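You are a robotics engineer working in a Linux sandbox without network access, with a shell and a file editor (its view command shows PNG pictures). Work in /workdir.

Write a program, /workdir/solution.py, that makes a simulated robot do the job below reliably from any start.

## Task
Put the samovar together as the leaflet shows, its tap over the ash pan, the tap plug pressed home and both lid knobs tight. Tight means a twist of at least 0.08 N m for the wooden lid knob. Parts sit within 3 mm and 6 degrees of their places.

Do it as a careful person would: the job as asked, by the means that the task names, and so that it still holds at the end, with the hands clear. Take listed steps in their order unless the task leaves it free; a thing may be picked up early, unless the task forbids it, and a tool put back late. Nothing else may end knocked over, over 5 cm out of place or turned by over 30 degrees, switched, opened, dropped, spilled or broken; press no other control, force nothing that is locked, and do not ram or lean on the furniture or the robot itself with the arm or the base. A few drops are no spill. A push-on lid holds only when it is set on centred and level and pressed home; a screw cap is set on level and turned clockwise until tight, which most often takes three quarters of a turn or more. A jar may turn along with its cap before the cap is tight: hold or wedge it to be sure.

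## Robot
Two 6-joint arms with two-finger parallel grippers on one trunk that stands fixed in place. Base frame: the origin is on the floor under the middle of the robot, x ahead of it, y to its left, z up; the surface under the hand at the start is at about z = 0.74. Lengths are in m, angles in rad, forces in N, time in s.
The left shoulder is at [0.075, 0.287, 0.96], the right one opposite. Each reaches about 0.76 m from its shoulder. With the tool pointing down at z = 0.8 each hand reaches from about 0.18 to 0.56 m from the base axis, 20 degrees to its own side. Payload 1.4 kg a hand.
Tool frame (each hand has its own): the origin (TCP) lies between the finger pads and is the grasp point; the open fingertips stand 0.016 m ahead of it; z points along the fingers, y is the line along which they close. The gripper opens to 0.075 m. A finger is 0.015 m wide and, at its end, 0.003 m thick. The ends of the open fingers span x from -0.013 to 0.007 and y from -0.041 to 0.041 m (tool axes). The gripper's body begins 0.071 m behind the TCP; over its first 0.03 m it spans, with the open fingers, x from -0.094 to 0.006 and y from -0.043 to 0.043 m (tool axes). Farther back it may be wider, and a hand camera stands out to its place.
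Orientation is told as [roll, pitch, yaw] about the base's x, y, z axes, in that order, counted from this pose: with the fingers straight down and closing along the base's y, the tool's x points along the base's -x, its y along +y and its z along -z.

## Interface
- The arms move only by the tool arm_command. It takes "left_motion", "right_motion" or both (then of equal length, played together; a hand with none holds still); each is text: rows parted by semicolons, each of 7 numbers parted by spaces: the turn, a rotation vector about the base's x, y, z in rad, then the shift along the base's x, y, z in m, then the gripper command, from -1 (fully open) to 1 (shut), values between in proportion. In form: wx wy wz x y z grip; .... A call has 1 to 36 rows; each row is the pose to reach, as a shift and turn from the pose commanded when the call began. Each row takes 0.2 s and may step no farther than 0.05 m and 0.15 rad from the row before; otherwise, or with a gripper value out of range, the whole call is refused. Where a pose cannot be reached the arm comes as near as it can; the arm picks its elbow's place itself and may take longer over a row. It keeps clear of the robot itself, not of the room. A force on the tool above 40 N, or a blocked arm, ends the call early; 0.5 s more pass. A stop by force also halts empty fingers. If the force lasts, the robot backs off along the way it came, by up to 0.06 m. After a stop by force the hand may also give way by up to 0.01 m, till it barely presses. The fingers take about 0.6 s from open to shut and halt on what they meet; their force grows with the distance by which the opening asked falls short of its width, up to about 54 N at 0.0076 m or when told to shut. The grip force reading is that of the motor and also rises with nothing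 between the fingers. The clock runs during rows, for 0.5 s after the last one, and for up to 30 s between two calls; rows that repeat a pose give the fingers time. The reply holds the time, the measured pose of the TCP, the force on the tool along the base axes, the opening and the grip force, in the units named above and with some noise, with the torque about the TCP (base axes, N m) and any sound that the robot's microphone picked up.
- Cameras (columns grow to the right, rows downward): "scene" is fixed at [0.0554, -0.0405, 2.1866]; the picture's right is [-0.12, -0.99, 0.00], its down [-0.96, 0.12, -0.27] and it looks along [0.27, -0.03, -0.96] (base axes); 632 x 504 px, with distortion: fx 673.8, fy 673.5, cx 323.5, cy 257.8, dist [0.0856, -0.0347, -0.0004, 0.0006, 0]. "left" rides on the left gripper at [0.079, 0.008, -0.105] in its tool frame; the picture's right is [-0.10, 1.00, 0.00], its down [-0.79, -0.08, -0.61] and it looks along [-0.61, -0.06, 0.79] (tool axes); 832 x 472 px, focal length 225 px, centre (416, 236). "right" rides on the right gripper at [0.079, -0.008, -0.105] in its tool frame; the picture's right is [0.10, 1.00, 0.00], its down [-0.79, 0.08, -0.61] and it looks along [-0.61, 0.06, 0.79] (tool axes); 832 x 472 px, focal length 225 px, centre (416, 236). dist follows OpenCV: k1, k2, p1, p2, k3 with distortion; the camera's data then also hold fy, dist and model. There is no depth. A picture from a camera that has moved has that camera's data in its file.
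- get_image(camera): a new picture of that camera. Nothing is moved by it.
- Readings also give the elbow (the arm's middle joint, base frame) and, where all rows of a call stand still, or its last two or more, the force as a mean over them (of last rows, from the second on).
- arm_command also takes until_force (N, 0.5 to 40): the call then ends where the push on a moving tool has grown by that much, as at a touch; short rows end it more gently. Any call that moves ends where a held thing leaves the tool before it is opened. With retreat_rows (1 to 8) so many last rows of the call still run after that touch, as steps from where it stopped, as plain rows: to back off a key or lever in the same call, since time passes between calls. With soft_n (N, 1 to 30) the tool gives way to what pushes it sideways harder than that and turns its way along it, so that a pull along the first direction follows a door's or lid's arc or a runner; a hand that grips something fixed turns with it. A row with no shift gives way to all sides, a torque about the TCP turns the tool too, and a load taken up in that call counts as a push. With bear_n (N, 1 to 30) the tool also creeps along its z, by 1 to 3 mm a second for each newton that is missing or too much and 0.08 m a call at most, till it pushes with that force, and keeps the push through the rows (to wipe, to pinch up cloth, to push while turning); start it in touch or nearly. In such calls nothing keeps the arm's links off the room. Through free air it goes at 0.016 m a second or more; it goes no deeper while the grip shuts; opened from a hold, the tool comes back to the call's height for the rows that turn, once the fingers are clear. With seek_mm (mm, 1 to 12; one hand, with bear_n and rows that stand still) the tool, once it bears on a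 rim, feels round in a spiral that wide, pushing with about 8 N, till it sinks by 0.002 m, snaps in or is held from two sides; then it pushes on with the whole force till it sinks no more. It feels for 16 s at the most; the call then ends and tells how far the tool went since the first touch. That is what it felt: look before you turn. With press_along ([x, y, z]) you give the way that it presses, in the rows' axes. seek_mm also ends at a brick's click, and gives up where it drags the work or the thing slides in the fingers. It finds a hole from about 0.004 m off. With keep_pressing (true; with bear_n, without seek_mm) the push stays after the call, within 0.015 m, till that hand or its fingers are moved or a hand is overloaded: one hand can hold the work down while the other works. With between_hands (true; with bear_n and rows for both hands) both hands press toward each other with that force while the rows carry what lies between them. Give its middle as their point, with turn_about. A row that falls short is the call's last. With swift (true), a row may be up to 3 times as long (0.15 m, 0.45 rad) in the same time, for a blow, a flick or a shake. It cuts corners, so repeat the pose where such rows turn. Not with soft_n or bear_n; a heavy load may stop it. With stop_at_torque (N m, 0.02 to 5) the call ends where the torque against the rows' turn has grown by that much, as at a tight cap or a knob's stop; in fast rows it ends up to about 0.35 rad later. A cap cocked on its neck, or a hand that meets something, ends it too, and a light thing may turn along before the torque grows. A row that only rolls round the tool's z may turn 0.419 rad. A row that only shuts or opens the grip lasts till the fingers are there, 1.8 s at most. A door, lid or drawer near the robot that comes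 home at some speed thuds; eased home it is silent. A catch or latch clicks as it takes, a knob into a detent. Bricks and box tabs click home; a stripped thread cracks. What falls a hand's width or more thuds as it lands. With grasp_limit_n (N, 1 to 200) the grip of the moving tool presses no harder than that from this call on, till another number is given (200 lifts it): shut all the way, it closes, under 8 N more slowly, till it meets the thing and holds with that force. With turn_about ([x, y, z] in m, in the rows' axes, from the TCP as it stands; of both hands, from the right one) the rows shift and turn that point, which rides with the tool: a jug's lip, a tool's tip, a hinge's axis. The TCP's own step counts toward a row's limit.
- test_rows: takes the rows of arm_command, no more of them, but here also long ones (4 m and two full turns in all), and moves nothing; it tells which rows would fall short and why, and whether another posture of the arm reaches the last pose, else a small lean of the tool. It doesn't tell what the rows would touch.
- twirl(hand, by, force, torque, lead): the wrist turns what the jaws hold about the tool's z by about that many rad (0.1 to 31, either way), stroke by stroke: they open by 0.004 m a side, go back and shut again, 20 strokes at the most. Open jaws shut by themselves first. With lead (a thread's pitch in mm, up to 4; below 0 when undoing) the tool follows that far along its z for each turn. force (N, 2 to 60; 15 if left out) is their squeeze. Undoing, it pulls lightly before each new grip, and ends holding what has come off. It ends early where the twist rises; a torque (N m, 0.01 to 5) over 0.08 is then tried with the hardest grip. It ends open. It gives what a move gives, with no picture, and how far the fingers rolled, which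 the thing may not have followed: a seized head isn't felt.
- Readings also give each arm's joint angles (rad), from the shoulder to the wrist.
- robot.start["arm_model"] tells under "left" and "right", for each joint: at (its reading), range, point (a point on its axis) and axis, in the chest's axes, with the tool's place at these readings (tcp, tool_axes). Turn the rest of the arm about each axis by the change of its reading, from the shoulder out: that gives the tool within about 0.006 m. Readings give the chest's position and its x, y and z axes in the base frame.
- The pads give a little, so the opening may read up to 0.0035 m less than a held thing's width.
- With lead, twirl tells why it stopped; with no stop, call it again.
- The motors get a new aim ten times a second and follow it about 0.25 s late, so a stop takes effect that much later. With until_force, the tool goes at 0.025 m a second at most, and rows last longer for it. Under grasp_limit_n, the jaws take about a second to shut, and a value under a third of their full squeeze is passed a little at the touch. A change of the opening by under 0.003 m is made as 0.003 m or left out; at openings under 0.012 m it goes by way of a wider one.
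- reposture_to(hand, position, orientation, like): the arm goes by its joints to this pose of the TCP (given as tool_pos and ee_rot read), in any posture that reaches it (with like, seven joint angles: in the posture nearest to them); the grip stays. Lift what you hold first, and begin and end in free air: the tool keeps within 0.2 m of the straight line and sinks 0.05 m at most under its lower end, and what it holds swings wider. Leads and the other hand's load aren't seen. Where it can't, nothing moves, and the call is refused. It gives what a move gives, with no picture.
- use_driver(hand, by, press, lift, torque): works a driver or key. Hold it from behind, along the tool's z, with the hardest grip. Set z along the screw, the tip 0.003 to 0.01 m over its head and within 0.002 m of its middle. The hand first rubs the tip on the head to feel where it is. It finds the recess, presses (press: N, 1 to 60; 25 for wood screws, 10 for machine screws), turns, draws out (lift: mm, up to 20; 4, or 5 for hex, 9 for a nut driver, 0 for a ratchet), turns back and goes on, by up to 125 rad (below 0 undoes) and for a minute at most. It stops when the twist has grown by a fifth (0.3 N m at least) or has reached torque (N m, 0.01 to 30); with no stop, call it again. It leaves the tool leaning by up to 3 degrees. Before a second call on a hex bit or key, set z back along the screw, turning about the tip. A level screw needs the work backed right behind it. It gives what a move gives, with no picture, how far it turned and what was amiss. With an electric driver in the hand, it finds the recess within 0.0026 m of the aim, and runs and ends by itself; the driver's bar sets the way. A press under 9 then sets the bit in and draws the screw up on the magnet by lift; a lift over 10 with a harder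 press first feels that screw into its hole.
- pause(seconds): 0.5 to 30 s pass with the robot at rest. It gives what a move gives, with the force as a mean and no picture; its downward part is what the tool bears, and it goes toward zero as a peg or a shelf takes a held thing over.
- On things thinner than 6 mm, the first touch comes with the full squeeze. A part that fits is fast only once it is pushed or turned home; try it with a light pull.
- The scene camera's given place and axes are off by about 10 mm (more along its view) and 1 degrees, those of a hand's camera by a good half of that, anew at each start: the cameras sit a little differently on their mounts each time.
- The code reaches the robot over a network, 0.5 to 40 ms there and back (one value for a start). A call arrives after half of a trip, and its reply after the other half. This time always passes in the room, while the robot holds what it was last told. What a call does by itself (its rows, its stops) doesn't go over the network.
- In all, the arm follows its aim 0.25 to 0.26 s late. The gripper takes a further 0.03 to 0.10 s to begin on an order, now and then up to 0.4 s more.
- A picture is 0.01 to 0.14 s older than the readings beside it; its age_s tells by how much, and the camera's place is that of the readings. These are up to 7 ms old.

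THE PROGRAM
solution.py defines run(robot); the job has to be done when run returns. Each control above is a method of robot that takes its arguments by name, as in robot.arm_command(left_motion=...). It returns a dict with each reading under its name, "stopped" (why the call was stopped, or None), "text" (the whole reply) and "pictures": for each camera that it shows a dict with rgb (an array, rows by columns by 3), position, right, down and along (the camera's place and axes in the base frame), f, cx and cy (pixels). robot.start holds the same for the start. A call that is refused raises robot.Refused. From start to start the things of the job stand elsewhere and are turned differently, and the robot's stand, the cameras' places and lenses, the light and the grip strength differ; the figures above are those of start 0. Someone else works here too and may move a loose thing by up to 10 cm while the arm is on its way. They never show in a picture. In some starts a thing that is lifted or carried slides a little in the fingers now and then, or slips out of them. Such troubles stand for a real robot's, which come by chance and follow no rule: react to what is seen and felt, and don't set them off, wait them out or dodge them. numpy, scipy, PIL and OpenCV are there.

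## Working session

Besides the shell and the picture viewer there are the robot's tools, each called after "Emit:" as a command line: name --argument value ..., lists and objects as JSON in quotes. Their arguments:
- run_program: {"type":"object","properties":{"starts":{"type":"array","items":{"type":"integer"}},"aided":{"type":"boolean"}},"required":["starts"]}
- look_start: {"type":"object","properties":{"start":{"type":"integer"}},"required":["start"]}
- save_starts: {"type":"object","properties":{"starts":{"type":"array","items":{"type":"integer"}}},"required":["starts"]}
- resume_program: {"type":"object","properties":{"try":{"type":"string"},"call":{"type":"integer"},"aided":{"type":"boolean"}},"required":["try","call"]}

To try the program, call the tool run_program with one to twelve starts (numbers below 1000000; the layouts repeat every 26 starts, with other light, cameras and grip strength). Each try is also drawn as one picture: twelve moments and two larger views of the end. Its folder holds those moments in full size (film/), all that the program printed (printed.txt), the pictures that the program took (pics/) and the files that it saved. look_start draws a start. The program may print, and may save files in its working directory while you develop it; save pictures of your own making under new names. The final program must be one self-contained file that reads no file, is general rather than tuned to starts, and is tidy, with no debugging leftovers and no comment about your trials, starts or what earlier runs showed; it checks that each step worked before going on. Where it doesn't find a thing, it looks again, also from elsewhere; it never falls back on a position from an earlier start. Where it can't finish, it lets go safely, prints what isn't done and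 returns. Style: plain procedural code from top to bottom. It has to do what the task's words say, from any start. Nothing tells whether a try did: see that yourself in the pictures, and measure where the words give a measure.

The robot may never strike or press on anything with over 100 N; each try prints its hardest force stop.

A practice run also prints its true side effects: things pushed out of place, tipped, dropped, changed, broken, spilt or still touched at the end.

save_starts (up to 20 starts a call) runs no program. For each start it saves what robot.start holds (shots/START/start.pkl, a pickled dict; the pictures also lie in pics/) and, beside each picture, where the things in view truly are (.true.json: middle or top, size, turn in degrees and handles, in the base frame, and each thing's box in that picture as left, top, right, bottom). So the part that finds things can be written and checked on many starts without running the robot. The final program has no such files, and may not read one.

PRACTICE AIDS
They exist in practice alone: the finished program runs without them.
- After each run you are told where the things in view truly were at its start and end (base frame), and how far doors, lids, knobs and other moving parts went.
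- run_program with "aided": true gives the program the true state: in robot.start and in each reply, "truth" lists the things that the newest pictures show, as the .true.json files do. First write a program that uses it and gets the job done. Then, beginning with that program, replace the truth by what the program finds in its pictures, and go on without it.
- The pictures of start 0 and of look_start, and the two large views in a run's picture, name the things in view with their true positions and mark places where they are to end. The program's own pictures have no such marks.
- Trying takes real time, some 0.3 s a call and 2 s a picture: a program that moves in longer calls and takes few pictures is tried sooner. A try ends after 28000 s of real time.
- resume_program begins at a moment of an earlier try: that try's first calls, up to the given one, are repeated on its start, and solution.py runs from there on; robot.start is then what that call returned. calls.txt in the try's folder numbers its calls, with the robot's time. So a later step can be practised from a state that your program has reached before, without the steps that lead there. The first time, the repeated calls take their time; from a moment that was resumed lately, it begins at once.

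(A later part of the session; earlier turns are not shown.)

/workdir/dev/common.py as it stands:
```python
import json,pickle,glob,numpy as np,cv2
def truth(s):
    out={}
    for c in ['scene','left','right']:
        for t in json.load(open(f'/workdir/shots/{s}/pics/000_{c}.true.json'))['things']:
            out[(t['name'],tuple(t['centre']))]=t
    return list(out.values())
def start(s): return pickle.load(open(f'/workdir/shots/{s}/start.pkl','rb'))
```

View /tmp/a.png

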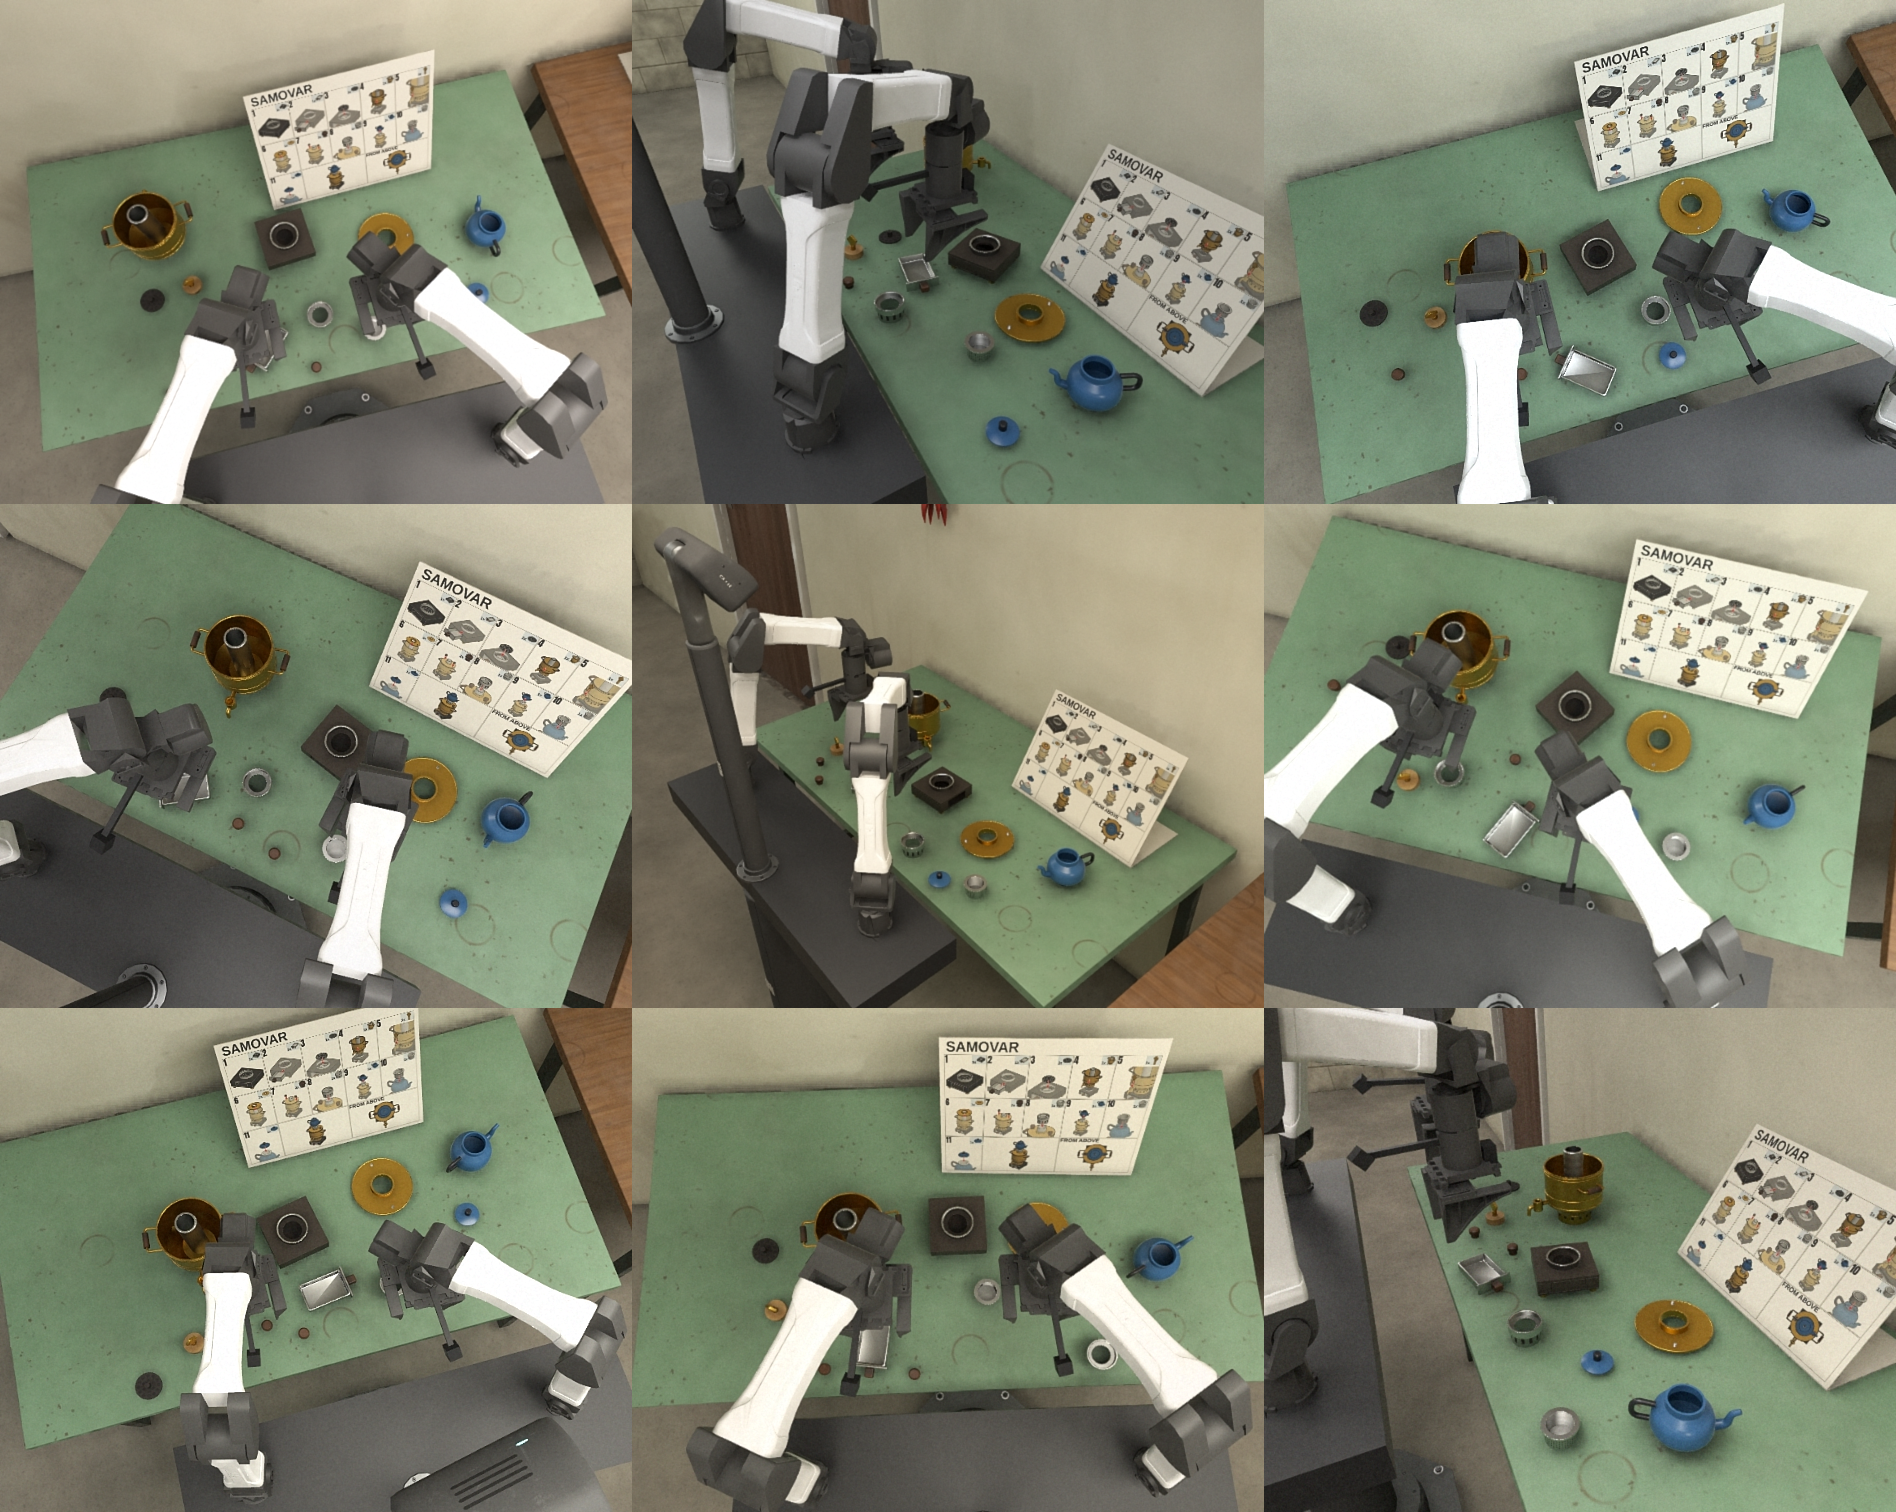

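```bash
cd /workdir/dev; cat > kin0.py <<'E'
from common import *
from scipy.spatial.transform import Rotation as Ro
np.set_printoptions(precision=4,suppress=True,linewidth=150)
for s in (0,3):
  for h in ('left','right'):
    m=start(s)['arm_model'][h]
    P=np.array(m['point']);A=np.array(m['axis']);tcp=np.array(m['tcp']);Rt=np.array(m['tool_axes']).T
    q0=np.array([0,0,0,np.pi/2,0,np.pi/2,0])
    for i in range(7):
        R=Ro.from_rotvec(A[i]*(q0[i]-m['at'][i])).as_matrix()
        P[i+1:]=(P[i+1:]-P[i])@R.T+P[i];A[i+1:]=A[i+1:]@R.T;tcp=R@(tcp-P[i])+P[i];Rt=R@Rt
    print(h);print(np.hstack([P,A]));print(tcp);print(Rt.T)
E
python3 kin0.py
```

```text
left
[[ 0.06    0.3    -0.0409  0.      0.     -1.    ]
 [ 0.0799  0.3     0.      0.      1.      0.    ]
 [ 0.0799  0.3     0.      0.      0.      0.    ]
 [ 0.08    0.3     0.264   0.      1.     -0.    ]
 [ 0.325   0.3     0.3241  0.      1.     -0.    ]
 [ 0.399   0.3     0.3636 -0.0002  0.0001  1.    ]
 [ 0.4343  0.3     0.3241 -1.      0.0001 -0.0001]]
[0.5653 0.3    0.2801]
[[ 0.0001 -0.     -1.    ]
 [ 0.      1.     -0.0001]
 [ 1.     -0.0001  0.0001]]
right
[[ 0.06   -0.3    -0.0409  0.      0.      1.    ]
 [ 0.08   -0.3    -0.     -0.0001  1.      0.    ]
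 [ 0.08   -0.3    -0.      0.      0.      0.    ]
 [ 0.08   -0.3     0.264  -0.0001  1.     -0.    ]
 [ 0.325  -0.3     0.324  -0.0001  1.     -0.    ]
 [ 0.3991 -0.2999  0.3634 -0.0001 -0.     -1.    ]
 [ 0.4343 -0.3     0.3239  1.      0.0001 -0.0002]]
[ 0.5653 -0.3     0.28  ]
[[-0.0002  0.0001 -1.    ]
 [-0.0001  1.      0.0001]
 [ 1.      0.0001 -0.0002]]
left
[[ 0.06    0.3    -0.0409  0.      0.     -1.    ]
 [ 0.08    0.2999  0.     -0.0001  1.      0.    ]
 [ 0.08    0.2999  0.      0.      0.      0.    ]
 [ 0.08    0.3     0.264  -0.0001  1.      0.    ]
 [ 0.325   0.3     0.324  -0.0001  1.      0.    ]
 [ 0.399   0.3     0.3634 -0.0001 -0.      1.    ]
 [ 0.4343  0.3     0.324  -1.     -0.     -0.0001]]
[0.5653 0.3    0.2799]
[[ 0.      0.0001 -1.    ]
 [-0.      1.      0.0001]
 [ 1.      0.      0.0001]]
right
[[ 0.06   -0.3    -0.0409  0.      0.      1.    ]
 [ 0.08   -0.3     0.     -0.0001  1.      0.    ]
 [ 0.08   -0.3     0.      0.      0.      0.    ]
 [ 0.08   -0.3     0.264  -0.0001  1.      0.    ]
 [ 0.325  -0.3     0.324  -0.0001  1.      0.    ]
 [ 0.3991 -0.2999  0.3635 -0.      0.     -1.    ]
 [ 0.4344 -0.3     0.324   1.      0.      0.    ]]
[ 0.5654 -0.2999  0.28  ]
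[[-0.0001  0.0001 -1.    ]
 [-0.0001  1.      0.    ]
 [ 1.      0.      0.    ]]
```

```bash
cd /workdir/dev; cat > lib0.py <<'E'
import pickle, time
import numpy as np
import cv2
from scipy.spatial.transform import Rotation as Rot
np.set_printoptions(precision=4, suppress=True, linewidth=160)
SIDE = {"left": 1.0, "right": -1.0}
JP = np.array([[.06,0,.96],[.08,0,.96],[.08,0,1.224],[.325,0,1.284],[.399,0,1.284],[.399,0,1.284]])
JA = np.array([[0,0,1.],[0,1,0],[0,1,0],[0,1,0],[0,0,-1],[1,0,0]])
Q0 = np.array([0,0,np.pi/2,0,np.pi/2,0])
LO = np.array([-2.58,-1.536,-1.536,-1.536,-1.536,-2.059]); HI = np.array([2.58,2.059,1.483,1.536,1.536,2.059])
DOWN = np.diag([-1.,1,-1])
def rot(v): return cv2.Rodrigues(np.asarray(v,float))[0]
def rvec(R): return Rot.from_matrix(R).as_rotvec()
def pose(R,p):
    T=np.eye(4);T[:3,:3]=R;T[:3,3]=p;return T
def inv(T): return pose(T[:3,:3].T,-T[:3,:3].T@T[:3,3])
def fk(h,q):
    T=pose(np.eye(3),[0,.3*SIDE[h],0])
    for p,a,v in zip(JP,JA,q):
        R=rot(a*v);T=T@pose(R,p-R@p)
    return T@pose([[0,0,1],[0,1,0],[-1,0,0]],[.5653,0,1.24])
def ik(h,T):
    z=T[:3,2];w=T[:3,3]-.1663*z-.044*T[:3,0]-[.06,.3*SIDE[h],.96]
    q1=np.arctan2(w[1],w[0]);zl=rot([0,0,-q1])@z
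    pitch=np.arctan2(-zl[2],zl[0]);q5=-np.arcsin(zl[1])
    r=np.hypot(w[0],w[1])-.02-.074*np.cos(pitch);u=w[2]+.074*np.sin(pitch)
    a,b=.264,np.hypot(.245,.06);d=np.hypot(r,u)
    if d>a+b or d<.05: return None
    q2=np.arctan2(r,u)-np.arccos((a*a+d*d-b*b)/(2*a*d))
    q3=np.pi/2-np.arccos((a*a+b*b-d*d)/(2*a*b))+np.arctan2(.06,.245)
    q=np.array([q1,q2,q3,pitch-q2-q3,q5,0])
    M=fk(h,q)[:3,:3].T@T[:3,:3];q[5]=np.arctan2(M[1,0],M[0,0])
    return q
def margin(q): return -1 if q is None else min((q-LO).min(),(HI-q).min(),q[2]+1.2)
def joints(r,h):
    q=np.array(r[h+"_joint angles"])[[0,1,3,4,5,6]]-Q0
    if h=="left": q[[0,4,5]]*=-1
    return q
def meas(r,h): return pose(Rot.from_euler("xyz",r[h+"_ee_rot"]).as_matrix()@DOWN,r[h+"_tool_pos"])
def tool_R(yaw,tilt): return rot([0,0,yaw])@rot([0,-tilt,0])@DOWN
E
cat > ex1.py <<'E'
def run(robot):
    S={"r":robot.start}; cmd={h:meas(robot.start,h) for h in SIDE}; grip={h:-1 for h in SIDE}; LOG=[]
    import os; print(os.getcwd(), os.cpu_count())
    def send(h,Ts,**kw):
        for i in range(0,len(Ts),36):
            part=Ts[i:i+36]
            rows=";".join(" ".join("%.5f"%v for v in [*rvec(T[:3,:3]@cmd[h][:3,:3].T),*(T[:3,3]-cmd[h][:3,3]),grip[h]]) for T in part)
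            t=time.time();r=robot.arm_command(**{h+"_motion":rows},**kw);S["r"]=r;cmd[h]=part[-1]
            M=meas(r,h);print(h,len(part),"t",r["time"],"err mm",(M[:3,3]-cmd[h][:3,3])*1000,"deg",np.degrees(rvec(M[:3,:3]@cmd[h][:3,:3].T)),r[h+"_force"],r["stopped"],list(r["pictures"]),"real %.2f"%(time.time()-t))
            LOG.append(("move",h,cmd[h],{k:v for k,v in r.items() if k!="pictures"}))
            if r["stopped"]: print(r["text"]);cmd[h]=M;return
    def gojoint(h,T):
        a,b=ik(h,cmd[h]),ik(h,T)
        n=1
        while True:
            Ts=[fk(h,a+(b-a)*k/n) for k in range(n+1)]
            if all(np.linalg.norm(A[:3,3]-B[:3,3])<.045 and np.linalg.norm(rvec(A[:3,:3].T@B[:3,:3]))<.14 for A,B in zip(Ts,Ts[1:])): break
            n+=1
        send(h,Ts[1:]+[T])
    def pic(c,tag):
        t=time.time();r=robot.get_image(camera=c);print("pic",len([l for l in LOG if l[0]=="pic"]),c,tag,r.get("time"),"real %.2f"%(time.time()-t))
        LOG.append(("pic",c,tag,r,{k:v for k,v in S["r"].items() if k!="pictures"}));return r
    th=robot.start["truth"];print(th)
    def up(h,z):
        T=cmd[h].copy();T[2,3]=max(z,T[2,3])
        if margin(ik(h,T))>0: gojoint(h,T)
    def view(h,p,dyaw,tilt,dz,ahead,tag):
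        az=np.arctan2(p[1]-.3*SIDE[h],p[0]-.06)
        for t in np.arange(tilt,1.,.1):
            R=rot([0,0,az])@rot([0,-t,0])@rot([0,0,dyaw])@DOWN
            T=pose(R,np.array(p)+[ahead*np.cos(az+dyaw),ahead*np.sin(az+dyaw),dz])
            if margin(ik(h,T))>.05:
                gojoint(h,T);return pic(h,tag)
        print("no view",tag)
    def park(h):
        up(h,.98);gojoint(h,pose(tool_R(SIDE[h]*.9,.1),[.2,SIDE[h]*.5,.98]))
    r=pic("scene","s");print(r["text"],r.keys())
    for h in ("left","right"):
        for t in th:
            c=t["centre"]
            if (c[1]>-.1)!=(h=="left") or t["name"]=="key block": continue
            p=[c[0],c[1],t["foot_top_z"][1]]
            up(h,.97)
            view(h,p,0,.1,.97-p[2],0,t["name"])
            for dy in (-1.5,0,1.5): view(h,p,dy,0,.05,.04,t["name"])
            if t["name"]!="brass boiler": view(h,p,0,.5,.05,.03,t["name"])
        print(S["r"]["text"])
        if h=="right":
            up(h,.97)
            for y in (-.2,-.33,-.45):
                for z in (.97,.88):
                    T=pose(tool_R(0,.75),[.63,y,z])
                    if margin(ik(h,T))>0: gojoint(h,T);pic(h,"leaflet")
        park(h)
    pic("scene","s")
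    pickle.dump(LOG,open("log.pkl","wb"))
E
cat lib0.py ex1.py > ../solution.py; python3 -c "
from lib0 import *
from common import *
for s in range(3):
  d=start(s)
  for h in SIDE:
    print(joints(d,h),ik(h,meas(d,h)),(fk(h,joints(d,h))-meas(d,h))[:3,3])
"
```

```text
[-0.696   0.147  -0.0278  1.443  -0.0122 -0.682 ] [-0.6962  0.1473 -0.0282  1.4439 -0.0127 -0.6821] [ 0.0001 -0.0001 -0.    ]
[-0.637   0.098   0.1922  1.297  -0.0038 -0.623 ] [-0.6373  0.0969  0.1924  1.2963 -0.0017 -0.6223] [ 0.0002  0.0004 -0.0003]
[-0.499   0.197   0.0502  1.309   0.0018 -0.492 ] [-0.4997  0.1978  0.0511  1.308   0.0028 -0.4906] [0.0001 0.0003 0.0004]
[ 0.543   0.265  -0.0318  1.325  -0.0068  0.525 ] [ 0.5426  0.2639 -0.0316  1.3238 -0.0076  0.5256] [-0.0002 -0.0002 -0.0003]
[-0.466   0.145   0.1112  1.299   0.0208 -0.461 ] [-0.4667  0.1464  0.1108  1.2984  0.0193 -0.4598] [-0.0002  0.      0.0003]
[ 0.55    0.276  -0.0488  1.328   0.0052  0.538 ] [ 0.5484  0.2744 -0.0459  1.3265  0.0047  0.5364] [0.0001 0.0006 0.0002]
```

Emit:
run_program --starts '[0]' --aided true

```text
start 0: the program ran to its end; ended at 209 s after 148 calls; force stops 0; side effects: none; picture: runs/003_start0/film.png
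truly, at the start (base frame, m): samovar firebox middle [0.51, -0.035, 0.768], turned -98.0 degrees; ash pan middle [0.306, -0.049, 0.752], turned -87.0 degrees; fire grate middle [0.363, 0.367, 0.75], turned -149.0 degrees; brass boiler middle [0.623, 0.202, 0.826], turned -94.0 degrees; boiler lid middle [0.538, -0.219, 0.751], turned 94.0 degrees; teapot crown middle [0.321, -0.151, 0.759], turned -98.0 degrees; enamel teapot middle [0.459, -0.499, 0.778], turned -99.0 degrees; tea strainer middle [0.274, -0.442, 0.756], turned 140.0 degrees; enamel teapot lid middle [0.407, -0.291, 0.754], turned -91.0 degrees; tap plug middle [0.392, 0.201, 0.769], turned -119.0 degrees; wooden lid knob middle [0.29, 0.215, 0.751], turned 28.0 degrees; wooden lid knob middle [0.307, 0.093, 0.751], turned 18.0 degrees; key block middle [0.392, 0.201, 0.748], turned -119.0 degrees
truly, at the end (base frame, m): samovar firebox middle [0.51, -0.035, 0.768], turned -98.0 degrees; ash pan middle [0.306, -0.049, 0.752], turned -87.0 degrees; fire grate middle [0.363, 0.367, 0.75], turned -149.0 degrees; brass boiler middle [0.623, 0.202, 0.826], turned -94.0 degrees; boiler lid middle [0.538, -0.219, 0.751], turned 94.0 degrees; teapot crown middle [0.321, -0.151, 0.759], turned -98.0 degrees; enamel teapot middle [0.459, -0.499, 0.778], turned -99.0 degrees; tea strainer middle [0.274, -0.442, 0.756], turned 140.0 degrees; enamel teapot lid middle [0.407, -0.291, 0.754], turned -91.0 degrees; tap plug middle [0.392, 0.201, 0.769], turned -119.0 degrees; wooden lid knob middle [0.29, 0.215, 0.751], turned 28.0 degrees; wooden lid knob middle [0.307, 0.093, 0.751], turned 18.0 degrees; key block middle [0.392, 0.201, 0.748], turned -119.0 degrees
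 teapot lid None real 0.73
right 12 t 187.0 err mm [ 1.7134 -3.0371  5.6   ] deg [-0.2121 -1.4923 -1.6605] [-10.7, 0.0, 0.2] None [] real 2.15
pic 57 right enamel teapot lid None real 0.56
right 12 t 190.2 err mm [-3.094  -5.2597 -7.6   ] deg [-0.7859  2.2278 -1.6748] [8.5, 1.6, -2.2] None [] real 2.27
pic 58 right enamel teapot lid None real 0.62
right 13 t 193.4 err mm [-4.4899  1.3222 -9.6   ] deg [-0.7132  2.436   1.5205] [7.2, 0.4, -2.5] None [] real 2.31
pic 59 right enamel teapot lid None real 0.56
time: 193.4
left_tool_pos: [0.1972, 0.5035, 0.9758]
left_ee_rot: [0.014, -0.1, 0.909]
left_force: [-2.1, -3.6, -4.4]
left_wrist_torque: [0.12, 0.01, 0.11]
left_gripper_width: 0.0751
left_grasp_force: 0.1
left_joint angles: [-0.963, -0.028, 0.0, 1.857, 1.211, 1.58, -0.052]
left_elbow: [0.067, 0.3107, 1.224]
right_tool_pos: [0.4325, -0.2889, 0.8094]
right_ee_rot: [-0.012, -0.457, 0.058]
right_force: [7.2, 0.4, -2.5]
right_wrist_torque: [-0.04, 0.15, 0.09]
right_gripper_width: 0.0751
right_grasp_force: 0.0
right_joint angles: [0.033, 0.361, 0.0, 2.15, 0.173, 1.573, -0.021]
right_elbow: [0.1728, -0.2958, 1.2069]
right joints allow a turn about the tool's z of: [2.094, -2.094]
chest position: [0.0, -0.0001, 0.96]
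chest axes: [[1.0, 0.0, 0.0], [0.0, 1.0, 0.0], [0.0, 0.0, 1.0]]
right 5 t 195.0 err mm [-1.2899  1.8222 -8.6   ] deg [-0.3649  0.3307  1.0159] [0.0, -0.1, -3.5] None [] real 1.13
right 7 t 197.0 err mm [-8.2 -3.3  1.4] deg [0.1624 0.6891 1.1865] [-12.3, -3.3, -3.1] None [] real 1.88
pic 60 right leaflet None real 0.60
right 4 t 198.4 err mm [-3.  -2.5 12.3] deg [ 0.2937 -0.0555  0.9611] [1.4, -0.7, 2.1] None [] real 1.15
pic 61 right leaflet None real 0.59
right 5 t 200.0 err mm [ -0.4  -3.4 -25.8] deg [-0.0646  1.7771 -1.3945] [0.4, 0.3, -5.3] None [] real 1.23
pic 62 right leaflet None real 0.57
right 4 t 201.3 err mm [ 1.3 -1.6  9. ] deg [-0.0856 -0.2285 -1.0523] [0.8, 0.6, 2.3] None [] real 1.08
pic 63 right leaflet None real 0.57
right 5 t 202.9 err mm [ 2.4 -2.2 11.4] deg [-0.713  -1.9438 -1.3635] [-14.0, 4.7, -4.2] None [] real 1.23
pic 64 right leaflet None real 0.61
right 4 t 204.3 err mm [-2.  -3.  15.4] deg [-0.2111 -0.2275 -1.1124] [0.3, -1.2, 2.4] None [] real 0.98
pic 65 right leaflet None real 0.64
right 4 t 205.7 err mm [-0.1 -1.4 -3.4] deg [-0.2114 -0.3423 -0.998 ] [-6.9, 2.5, -3.2] None [] real 1.02
right 12 t 208.7 err mm [ 8.6 -3.1 -1.9] deg [-0.0131 -0.892   1.4471] [4.9, -4.4, 2.5] None [] real 2.36
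pic 66 scene s None real 0.61
```

```bash
cd /workdir; ls runs/003_start0 runs/003_start0/pics | head -30; head -c 14000 runs/003_start0/printed.txt | cut -c1-220; head -5 runs/003_start0/calls.txt | cut -c1-200; grep ^pic runs/003_start0/printed.txt | awk '{printf "%s %s%s; ",$2,$4,$5}'
```

```text
runs/003_start0:
calls.txt
film
film.png
log.pkl
pics
printed.txt
solution.py

runs/003_start0/pics:
000_left.json
000_left.png
000_right.json
000_right.png
000_scene.json
000_scene.png
001_scene.json
001_scene.png
004_left.json
004_left.png
007_left.json
007_left.png
009_left.json
009_left.png
012_left.json
012_left.png
014_left.json
014_left.png
016_left.json
016_left.png
/workdir/runs/003_start0 2
[{'name': 'samovar firebox', 'centre': [0.51, -0.035, 0.768], 'size': [0.12, 0.12, 0.056], 'yaw': -98.0, 'tilt': 0, 'foot_top_z': [0.74, 0.796]}, {'name': 'ash pan', 'centre': [0.306, -0.049, 0.752], 'size': [0.072, 0.12
pic 0 scene s None real 0.64
taken dict_keys(['stopped', 'text', 'taken', 'truth', 'pictures'])
left 2 t 1.0 err mm [0.2 0.2 0. ] deg [ 0.     -0.      0.1146] [-0.1, -0.2, 0.9] None [] real 2.01
left 8 t 3.2 err mm [-10.5   2.4   2.7] deg [0.4058 1.1223 0.9191] [-10.9, 7.2, -3.3] None [] real 1.50
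pic 1 left samovar firebox None real 0.94
left 13 t 6.4 err mm [ 3.8563 -6.1054 18.5   ] deg [-3.0328 -1.2445  0.9645] [0.5, -0.2, 3.6] None [] real 2.29
pic 2 left samovar firebox None real 0.72
left 13 t 9.6 err mm [ 1.6146 -0.0142 15.6   ] deg [ 0.5994 -1.6144 -0.5932] [2.3, -2.2, 3.0] None [] real 2.05
pic 3 left samovar firebox None real 0.55
left 13 t 12.9 err mm [ 3.7044  0.0846 10.8   ] deg [ 0.227  -1.8438 -0.9127] [-9.7, 4.3, 0.4] None [] real 2.15
pic 4 left samovar firebox None real 0.70
left 12 t 15.9 err mm [-4.864   2.3143  8.6   ] deg [-0.8167  1.3672  0.8692] [-14.2, 10.7, -0.4] None [] real 2.02
pic 5 left samovar firebox None real 0.54
left 7 t 17.9 err mm [  2.3  -8.9 -10.4] deg [-0.6462  0.5212 -0.2645] [7.7, -11.1, 3.2] None [] real 1.36
pic 6 left ash pan None real 0.55
left 12 t 20.9 err mm [-0.4178  0.1002  7.5   ] deg [-0.8593  0.4014  1.4244] [0.1, -2.1, 2.2] None [] real 1.95
pic 7 left ash pan None real 0.57
left 12 t 23.9 err mm [ 1.0547 -3.3057  8.7   ] deg [-1.4903 -0.2591 -1.3935] [-9.6, 13.2, 0.3] None [] real 1.99
pic 8 left ash pan None real 0.66
left 12 t 26.9 err mm [ -7.3425   2.1252 -10.8   ] deg [ 1.1616  2.2093 -1.4675] [6.9, -7.2, -2.4] None [] real 1.93
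pic 9 left ash pan None real 0.51
left 13 t 30.1 err mm [ -2.6839   3.4207 -12.3   ] deg [1.2143 2.5187 1.0216] [6.2, -7.3, -3.2] None [] real 2.21
pic 10 left ash pan None real 0.72
left 5 t 31.6 err mm [  3.8161  -3.3793 -14.    ] deg [-0.046   1.336   0.7097] [1.2, 0.7, -2.2] None [] real 1.11
left 14 t 35.0 err mm [ 9.8 -0.9 -3. ] deg [-0.0219 -0.4164  0.7548] [9.2, 2.1, 2.7] None [] real 2.25
pic 11 left fire grate None real 0.53
left 12 t 38.0 err mm [0.4226 2.3478 8.9   ] deg [-0.0853 -0.6871  1.6849] [0.8, 0.1, 3.2] None [] real 2.03
pic 12 left fire grate None real 0.69
left 12 t 41.0 err mm [ 0.2434 -1.1363  3.1   ] deg [ 0.2203 -1.0661 -1.5825] [-8.6, -1.9, 0.5] None [] real 2.03
pic 13 left fire grate None real 0.49
left 12 t 44.0 err mm [-4.4481 -4.0696 -4.7   ] deg [-0.8397  1.5053 -1.4194] [7.3, 3.0, -1.5] None [] real 1.93
pic 14 left fire grate None real 0.74
left 13 t 47.2 err mm [-2.8924  2.7228 -6.1   ] deg [-0.5727  1.9842  1.5727] [7.6, 2.1, -2.6] None [] real 2.12
pic 15 left fire grate None real 0.53
left 5 t 48.8 err mm [ 0.8076  3.0228 -5.7   ] deg [ 0.     -0.      1.0531] [-0.9, 0.0, -3.7] None [] real 1.13
left 9 t 51.1 err mm [-0.1  0.7  6.2] deg [-0.1782 -1.0158 -0.1524] [-15.1, 2.2, -5.3] None [] real 1.71
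pic 16 left brass boiler None real 0.71
left 12 t 54.1 err mm [  0.1548  -0.006  -18.7   ] deg [-0.6574  2.0776  0.9473] [17.2, -5.1, 3.6] None [] real 1.97
pic 17 left brass boiler None real 0.85
left 13 t 57.4 err mm [ -1.3074   1.8596 -17.7   ] deg [ 1.8355  2.0451 -0.1175] [15.1, -2.7, 3.0] None [] real 2.21
pic 18 left brass boiler None real 0.81
left 13 t 60.6 err mm [  1.6701   0.5765 -17.8   ] deg [ 1.4456  1.0548 -0.8164] [0.0, -0.1, -3.3] None [] real 2.34
pic 19 left brass boiler None real 0.66
left 2 t 61.6 err mm [  0.6701  -0.7235 -17.8   ] deg [ 1.3049  0.9738 -0.5935] [-5.3, -0.7, -4.3] None [] real 0.68
left 14 t 65.0 err mm [ 8.2 -4.8 -7.2] deg [-1.0887  0.1313  1.3105] [10.3, -2.5, 2.8] None [] real 2.30
pic 20 left tap plug None real 0.86
left 12 t 68.0 err mm [-0.4098 -0.3554 10.2   ] deg [-1.2063 -0.4502  1.4846] [1.2, -0.5, 3.8] None [] real 1.91
pic 21 left tap plug None real 0.75
left 12 t 71.0 err mm [ 0.2679 -3.3697  6.6   ] deg [-0.9801 -0.835  -1.3931] [-10.3, 2.1, 0.5] None [] real 2.03
pic 22 left tap plug None real 0.72
left 12 t 74.0 err mm [-4.0132 -2.1275 -6.    ] deg [-0.5827  2.1334 -1.2924] [8.3, -1.0, -1.0] None [] real 1.95
pic 23 left tap plug None real 0.59
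left 13 t 77.2 err mm [-3.049  -0.3272 -6.9   ] deg [-0.6839  2.4529  1.1896] [8.7, -0.6, -1.3] None [] real 2.13
pic 24 left tap plug None real 0.74
left 4 t 78.5 err mm [ 3.451  -2.2272 -4.4   ] deg [-1.0971  0.3714  0.8469] [0.6, 0.0, -3.2] None [] real 0.98
left 4 t 79.9 err mm [ 7.  -4.1 -1.8] deg [-1.0423 -0.537   0.7159] [6.0, -0.7, 2.4] None [] real 0.96
pic 25 left wooden lid knob None real 0.64
left 12 t 82.9 err mm [-1.5228 -0.5934  5.4   ] deg [-0.7425  0.3246  1.4887] [-1.2, 1.1, 3.1] None [] real 2.02
pic 26 left wooden lid knob None real 0.71
left 12 t 85.9 err mm [-2.1198 -2.034   2.1   ] deg [-1.0328 -0.7689 -1.5536] [-7.6, 1.8, 1.3] None [] real 1.86
pic 27 left wooden lid knob None real 0.53
left 12 t 88.9 err mm [-3.4853 -3.0449 -2.8   ] deg [-0.6078  1.805  -1.6774] [6.8, -0.9, -1.6] None [] real 1.83
pic 28 left wooden lid knob None real 0.67
left 13 t 92.1 err mm [-2.6398 -0.3005 -2.7   ] deg [-0.5448  1.9551  0.989 ] [6.8, -1.3, -1.9] None [] real 2.00
pic 29 left wooden lid knob None real 0.53
left 5 t 93.7 err mm [ 3.5602 -1.8005 -5.9   ] deg [-0.9564  0.1616  0.4505] [0.4, 0.9, -3.1] None [] real 1.00
left 5 t 95.3 err mm [ 0.5 -1.3 -0.3] deg [-1.2158 -0.4768  0.0179] [-5.4, 5.8, -4.4] None [] real 1.01
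pic 30 left wooden lid knob None real 0.81
left 12 t 98.3 err mm [ 1.7597 -1.1018  8.8   ] deg [-1.0187 -0.0535  1.5238] [0.5, 0.5, 3.6] None [] real 1.84
pic 31 left wooden lid knob None real 0.61
left 12 t 101.3 err mm [-0.6575 -0.8073  4.3   ] deg [-1.2068 -0.7003 -1.4651] [-7.6, 6.3, 2.1] None [] real 1.80
pic 32 left wooden lid knob None real 0.71
left 12 t 104.3 err mm [-5.797  -1.0633 -5.2   ] deg [ 0.3143  2.0272 -1.4199] [6.8, -2.9, -1.5] None [] real 1.87
pic 33 left wooden lid knob None real 0.53
left 13 t 107.6 err mm [-3.1931  1.9696 -6.1   ] deg [0.3281 2.247  0.8499] [6.1, -4.4, -2.3] None [] real 2.00
pic 34 left wooden lid knob None real 0.77
time: 107.6
left_tool_pos: [0.3268, 0.0757, 0.8059]
left_ee_rot: [-0.023, -0.466, -0.672]
left_force: [6.1, -4.4, -2.3]
left_wrist_torque: [-0.03, 0.14, 0.04]
left_gripper_width: 0.0751
left_grasp_force: 0.1
left_joint angles: [0.689, 0.29, 0.0, 2.272, 0.112, 1.557, 0.016]
left_elbow: [0.1341, 0.239, 1.213]
right_tool_pos: [0.2526, -0.4737, 0.9705]
right_ee_rot: [0.01, 0.011, -0.014]
right_force: [-0.4, -0.2, 0.1]
right_wrist_torque: [0.01, 0.05, 0.0]
right_gripper_width: 0.0751
right_grasp_force: 0.1
right_joint angles: [-0.637, 0.096, 0.0, 1.763, 1.297, 1.569, -0.621]
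right_elbow: [0.097, -0.327, 1.2229]
left joints allow a turn about the tool's z of: [2.094, -2.094]
chest position: [0.0, -0.0001, 0.96]
chest axes: [[1.0, 0.0, 0.0], [0.0, 1.0, 0.0], [0.0, 0.0, 1.0]]
left 6 t 109.4 err mm [ 0.2069 -2.9304 -9.    ] deg [-0.6282  0.741   0.3687] [1.5, 1.0, -3.2] None [] real 1.11
left 15 t 112.9 err mm [-2.6  3.7 -4.2] deg [0.5377 0.5925 0.7107] [-1.5, -3.3, -4.2] None [] real 2.16
right 2 t 113.9 err mm [ 0.2  0.3 -0.1] deg [ 0.     -0.      0.0573] [0.3, 0.5, 0.0] None [] real 0.57
right 12 t 116.8 err mm [-1.   1.7  3. ] deg [ 0.4602 -1.0236  1.1265] [-8.8, -1.7, -3.1] None [] real 2.06
pic 35 right boiler lid None real 0.62
right 12 t 119.9 err mm [-1.0559  4.4662 11.9   ] deg [ 0.5597 -0.566   1.4952] [-7.4, 0.9, 1.7] None [] real 1.96
pic 36 right boiler lid None real 0.71
right 12 t 123.0 err mm [ 0.0622 -1.083  10.3   ] deg [ 0.8377 -0.2763 -1.4915] [-14.5, -3.3, 0.0] None [] real 1.95
pic 37 right boiler lid None real 0.53
right 12 t 126.0 err mm [ -4.5235  -4.1117 -16.4   ] deg [-0.0587  2.1223 -1.7659] [14.4, 3.5, -2.4] None [] real 1.91
pic 38 right boiler lid None real 0.70
right 13 t 129.4 err mm [ -7.3783   3.8878 -15.7   ] deg [-0.2972  2.7418  1.7169] [12.2, 2.4, -1.9] None [] real 2.40
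pic 39 right boiler lid None real 0.75
right 5 t 131.0 err mm [  2.6217   5.7878 -14.6   ] deg [0.1562 0.5523 1.4046] [1.4, 1.7, -2.9] None [] real 1.10
right 7 t 133.0 err mm [ 1.9  1.5 -7.8] deg [ 0.6671  0.4419 -0.5353] [7.9, 4.5, 1.7] None [] real 1.26
pic 40 right teapot crown None real 0.54
right 12 t 136.2 err mm [ 1.9612  4.5481 10.5   ] deg [ 0.8795 -0.3685  1.5013] [-0.5, 0.1, 3.4] None [] real 2.07
pic 41 right teapot crown None real 0.56
right 12 t 139.2 err mm [0.6621 1.0688 3.8   ] deg [ 1.4231 -0.9152 -1.5212] [-8.3, -4.9, 1.4] None [] real 2.09
pic 42 right teapot crown None real 0.67
right 12 t 142.2 err mm [-2.6757 -3.5537 -6.    ] deg [-0.7877  1.9716 -1.5867] [6.3, 3.8, -2.4] None [] real 2.02
pic 43 right teapot crown None real 0.55
right 13 t 145.4 err mm [-3.6534 -0.3734 -4.6   ] deg [-1.4438  1.5424  1.5522] [6.1, 4.1, -2.1] None [] real 2.22
pic 44 right teapot crown None real 0.58
right 5 t 147.0 err mm [ 1.5466  3.3266 -6.1   ] deg [-0.2312  0.1969  0.9346] [0.6, -0.5, -3.4] None [] real 1.11
right 11 t 149.8 err mm [ 0.3 -2.5  4.3] deg [-0.4301 -1.3846  0.7728] [-11.9, 5.6, -5.1] None [] real 2.17
pic 45 right enamel teapot None real 0.66
right 12 t 152.8 err mm [ 2.7759  2.5682 14.3   ] deg [-0.6033 -1.0552  1.643 ] [0.3, 0.9, 4.4] None [] real 2.05
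pic 46 right enamel teapot None real 0.58
right 12 t 155.8 err mm [ 2.605  -3.1473  9.3   ] deg [-0.4612 -1.761  -1.5783] [-14.0, 6.6, -1.8] None [] real 2.13
pic 47 right enamel teapot None real 0.70
right 12 t 158.8 err mm [ -7.74    -0.7425 -12.3   ] deg [ 0.87    2.4217 -1.5211] [13.0, -4.3, 0.4] None [] real 2.05
pic 48 right enamel teapot None real 0.61
right 13 t 162.0 err mm [ -0.5463   6.9895 -14.8   ] deg [1.2977 2.2373 1.9181] [8.5, -3.4, -0.9] None [] real 2.25
pic 49 right enamel teapot None real 0.54
right 4 t 163.4 err mm [  6.4537   3.2895 -13.6   ] deg [0.4764 0.4061 1.5481] [0.5, 0.4, -3.2] None [] real 0.97
right 7 t 165.3 err mm [10.3 -2.1 -1. ] deg [-0.1191 -0.605   1.5047] [6.8, -2.5, 1.4] None [] real 1.38
pic 50 right tea strainer None real 0.70
right 12 t 168.3 err mm [1.403  1.1108 6.8   ] deg [-0.4116 -0.0367  1.8251] [1.3, 0.1, 2.8] None [] real 2.16
pic 51 right tea strainer None real 0.52
right 12 t 171.3 err mm [ 0.4701 -1.9839  2.4   ] deg [-0.7462 -1.0862 -1.8424] [-7.0, 3.2, 0.5] None [] real 2.08
pic 52 right tea strainer None real 0.58
right 12 t 174.3 err mm [-3.1183 -0.3819 -3.7   ] deg [ 0.5508  1.6121 -1.7931] [6.7, -2.5, -1.2] None [] real 2.15
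pic 53 right tea strainer None real 0.71
right 13 t 177.5 err mm [-0.2974  6.4871 -4.7   ] deg [1.1698 1.3605 2.1296] [6.0, -2.3, -2.2] None [] real 2.34
pic 54 right tea strainer None real 0.63
right 5 t 179.1 err mm [ 5.5026 -0.1129 -2.5   ] deg [ 0.1073 -0.4798  1.2729] [0.5, -0.2, -3.3] None [] real 1.20
right 7 t 181.0 err mm [2. 1. 4.] deg [-0.0868 -1.5488 -0.983 ] [-10.3, -1.1, -4.4] None [] real 1.42
pic 55 right enamel teapot lid None real 0.62
right 12 t 184.0 err mm [1.0369 0.213  9.3   ] deg [-0.4047 -0.5064  1.6674] [-0.4, 0.4, 4.1] None [] real 2.18
pic 56 right enamel teapot lid None real 0.73
right 12 t 187.0 err mm [ 1.7134 -3.0371  5.6   ] deg [-0.2121 -1.4923 -1.6605] [-10.7, 0.0, 0.2] None [] real 2.15
pic 57 right enamel teapot lid None real 0.56
right 12 t 190.2 err mm [-3.094  -5.2597 -7.6   ] deg [-0.7859  2.2278 -1.6748] [8.5, 1.6, -2.2] None [] real 2.27
pic 58 right enamel teapot lid None real 0.62
right 13 t 193.4 err mm [-4.4899  1.3222 -9.6   ] deg [-0.7132  2.436   1.5205] [7.2, 0.4, -2.5] None [] real 2.31
pic 59 right enamel teapot lid None real 0.56
time: 193.4
left_tool_pos: [0.1972, 0.5035, 0.9758]
left_ee_rot: [0.014, -0.1, 0.909]
left_force: [-2.1, -3.6, -4.4]
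left_wrist_torque: [0.12, 0.01, 0.11]
left_gripper_width: 0.0751
left_grasp_force: 0.1
left_joint angles: [-0.963, -0.028, 0.0, 1.857, 1.211, 1.58, -0.052]
left_elbow: [0.067, 0.3107, 1.224]
right_tool_pos: [0.4325, -0.2889, 0.8094]
right_ee_rot: [-0.012, -0.457, 0.058]
right_force: [7.2, 0.4, -2.5]
right_wrist_torque: [-0.04, 0.15, 0.09]
right_gripper_width: 0.0751
right_grasp_force: 0.0
right_joint angles: [0.033, 0.361, 0.0, 2.15, 0.173, 1.573, -0.021]
right_elbow: [0.1728, -0.2958, 1.2069]
right joints allow a turn about the tool's z of: [2.094, -2.094]
chest position: [0.0, -0.0001, 0.96]
chest axes: [[1.0, 0.0, 0.0], [0.0
1 0.1 s get_image
2 1.0 s arm_command
3 3.2 s arm_command
4 3.2 s get_image
5 6.4 s arm_command
0 sNone; 1 samovarfirebox; 2 samovarfirebox; 3 samovarfirebox; 4 samovarfirebox; 5 samovarfirebox; 6 ashpan; 7 ashpan; 8 ashpan; 9 ashpan; 10 ashpan; 11 firegrate; 12 firegrate; 13 firegrate; 14 firegrate; 15 firegrate; 16 brassboiler; 17 brassboiler; 18 brassboiler; 19 brassboiler; 20 tapplug; 21 tapplug; 22 tapplug; 23 tapplug; 24 tapplug; 25 woodenlid; 26 woodenlid; 27 woodenlid; 28 woodenlid; 29 woodenlid; 30 woodenlid; 31 woodenlid; 32 woodenlid; 33 woodenlid; 34 woodenlid; 35 boilerlid; 36 boilerlid; 37 boilerlid; 38 boilerlid; 39 boilerlid; 40 teapotcrown; 41 teapotcrown; 42 teapotcrown; 43 teapotcrown; 44 teapotcrown; 45 enamelteapot; 46 enamelteapot; 47 enamelteapot; 48 enamelteapot; 49 enamelteapot; 50 teastrainer; 51 teastrainer; 52 teastrainer; 53 teastrainer; 54 teastrainer; 55 enamelteapot; 56 enamelteapot; 57 enamelteapot; 58 enamelteapot; 59 enamelteapot; 60 leafletNone; 61 leafletNone; 62 leafletNone; 63 leafletNone; 64 leafletNone; 65 leafletNone; 66 sNone; 
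```

```bash
cd /workdir/dev; cat >> common.py <<'E'
def mosaic(ims,cols,path='/tmp/a.png'):
    h=max(i.shape[0] for i in ims);w=max(i.shape[1] for i in ims)
    ims=[np.pad(i,((0,h-i.shape[0]),(0,w-i.shape[1]),(0,0))) for i in ims]
    while len(ims)%cols: ims.append(np.zeros_like(ims[0]))
    cv2.imwrite(path,np.vstack([np.hstack(ims[i:i+cols]) for i in range(0,len(ims),cols)])[:,:,::-1])
def crop(rgb,c,half,size=460,label='',flip=True):
    s=size/(2*half);M=np.array([[s,0,size/2-s*c[0]],[0,s,size/2-s*c[1]]])
    im=cv2.warpAffine(rgb,M,(size,size),flags=cv2.INTER_CUBIC)
    if flip: im=im[::-1,::-1].copy()
    cv2.putText(im,str(label),(4,18),0,.6,(255,255,0),2);return im
E
cat > v1.py <<'E'
from common import *
import sys
L=[l for l in pickle.load(open('../runs/003_start0/log.pkl','rb')) if l[0]=='pic']
ims=[]
for i in map(int,sys.argv[1:]):
    _,c,tag,r,st=L[i];p=r['pictures'][c]
    ts=[t for t in r['truth'] if t['name']==tag]
    if not ts: continue
    t=min(ts,key=lambda t:np.linalg.norm(np.array(t['centre'])-st[c+'_tool_pos']))
    d=np.array(t['centre'])-p['position'];z=d@p['along'];u=(p['cx']+p['f']*d@p['right']/z,p['cy']+p['f']*d@p['down']/z)
    ims.append(crop((255*(p['rgb']/255)**.75).astype('u1'),u,p['f']*(max(t['size'])*.62+.022)/z,label=i))
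mosaic(ims,4)
E
python3 v1.py 2 3 4 5 7 8 9 10 12 13 14 15 16 17 18 19
```

```text
(no output)
```

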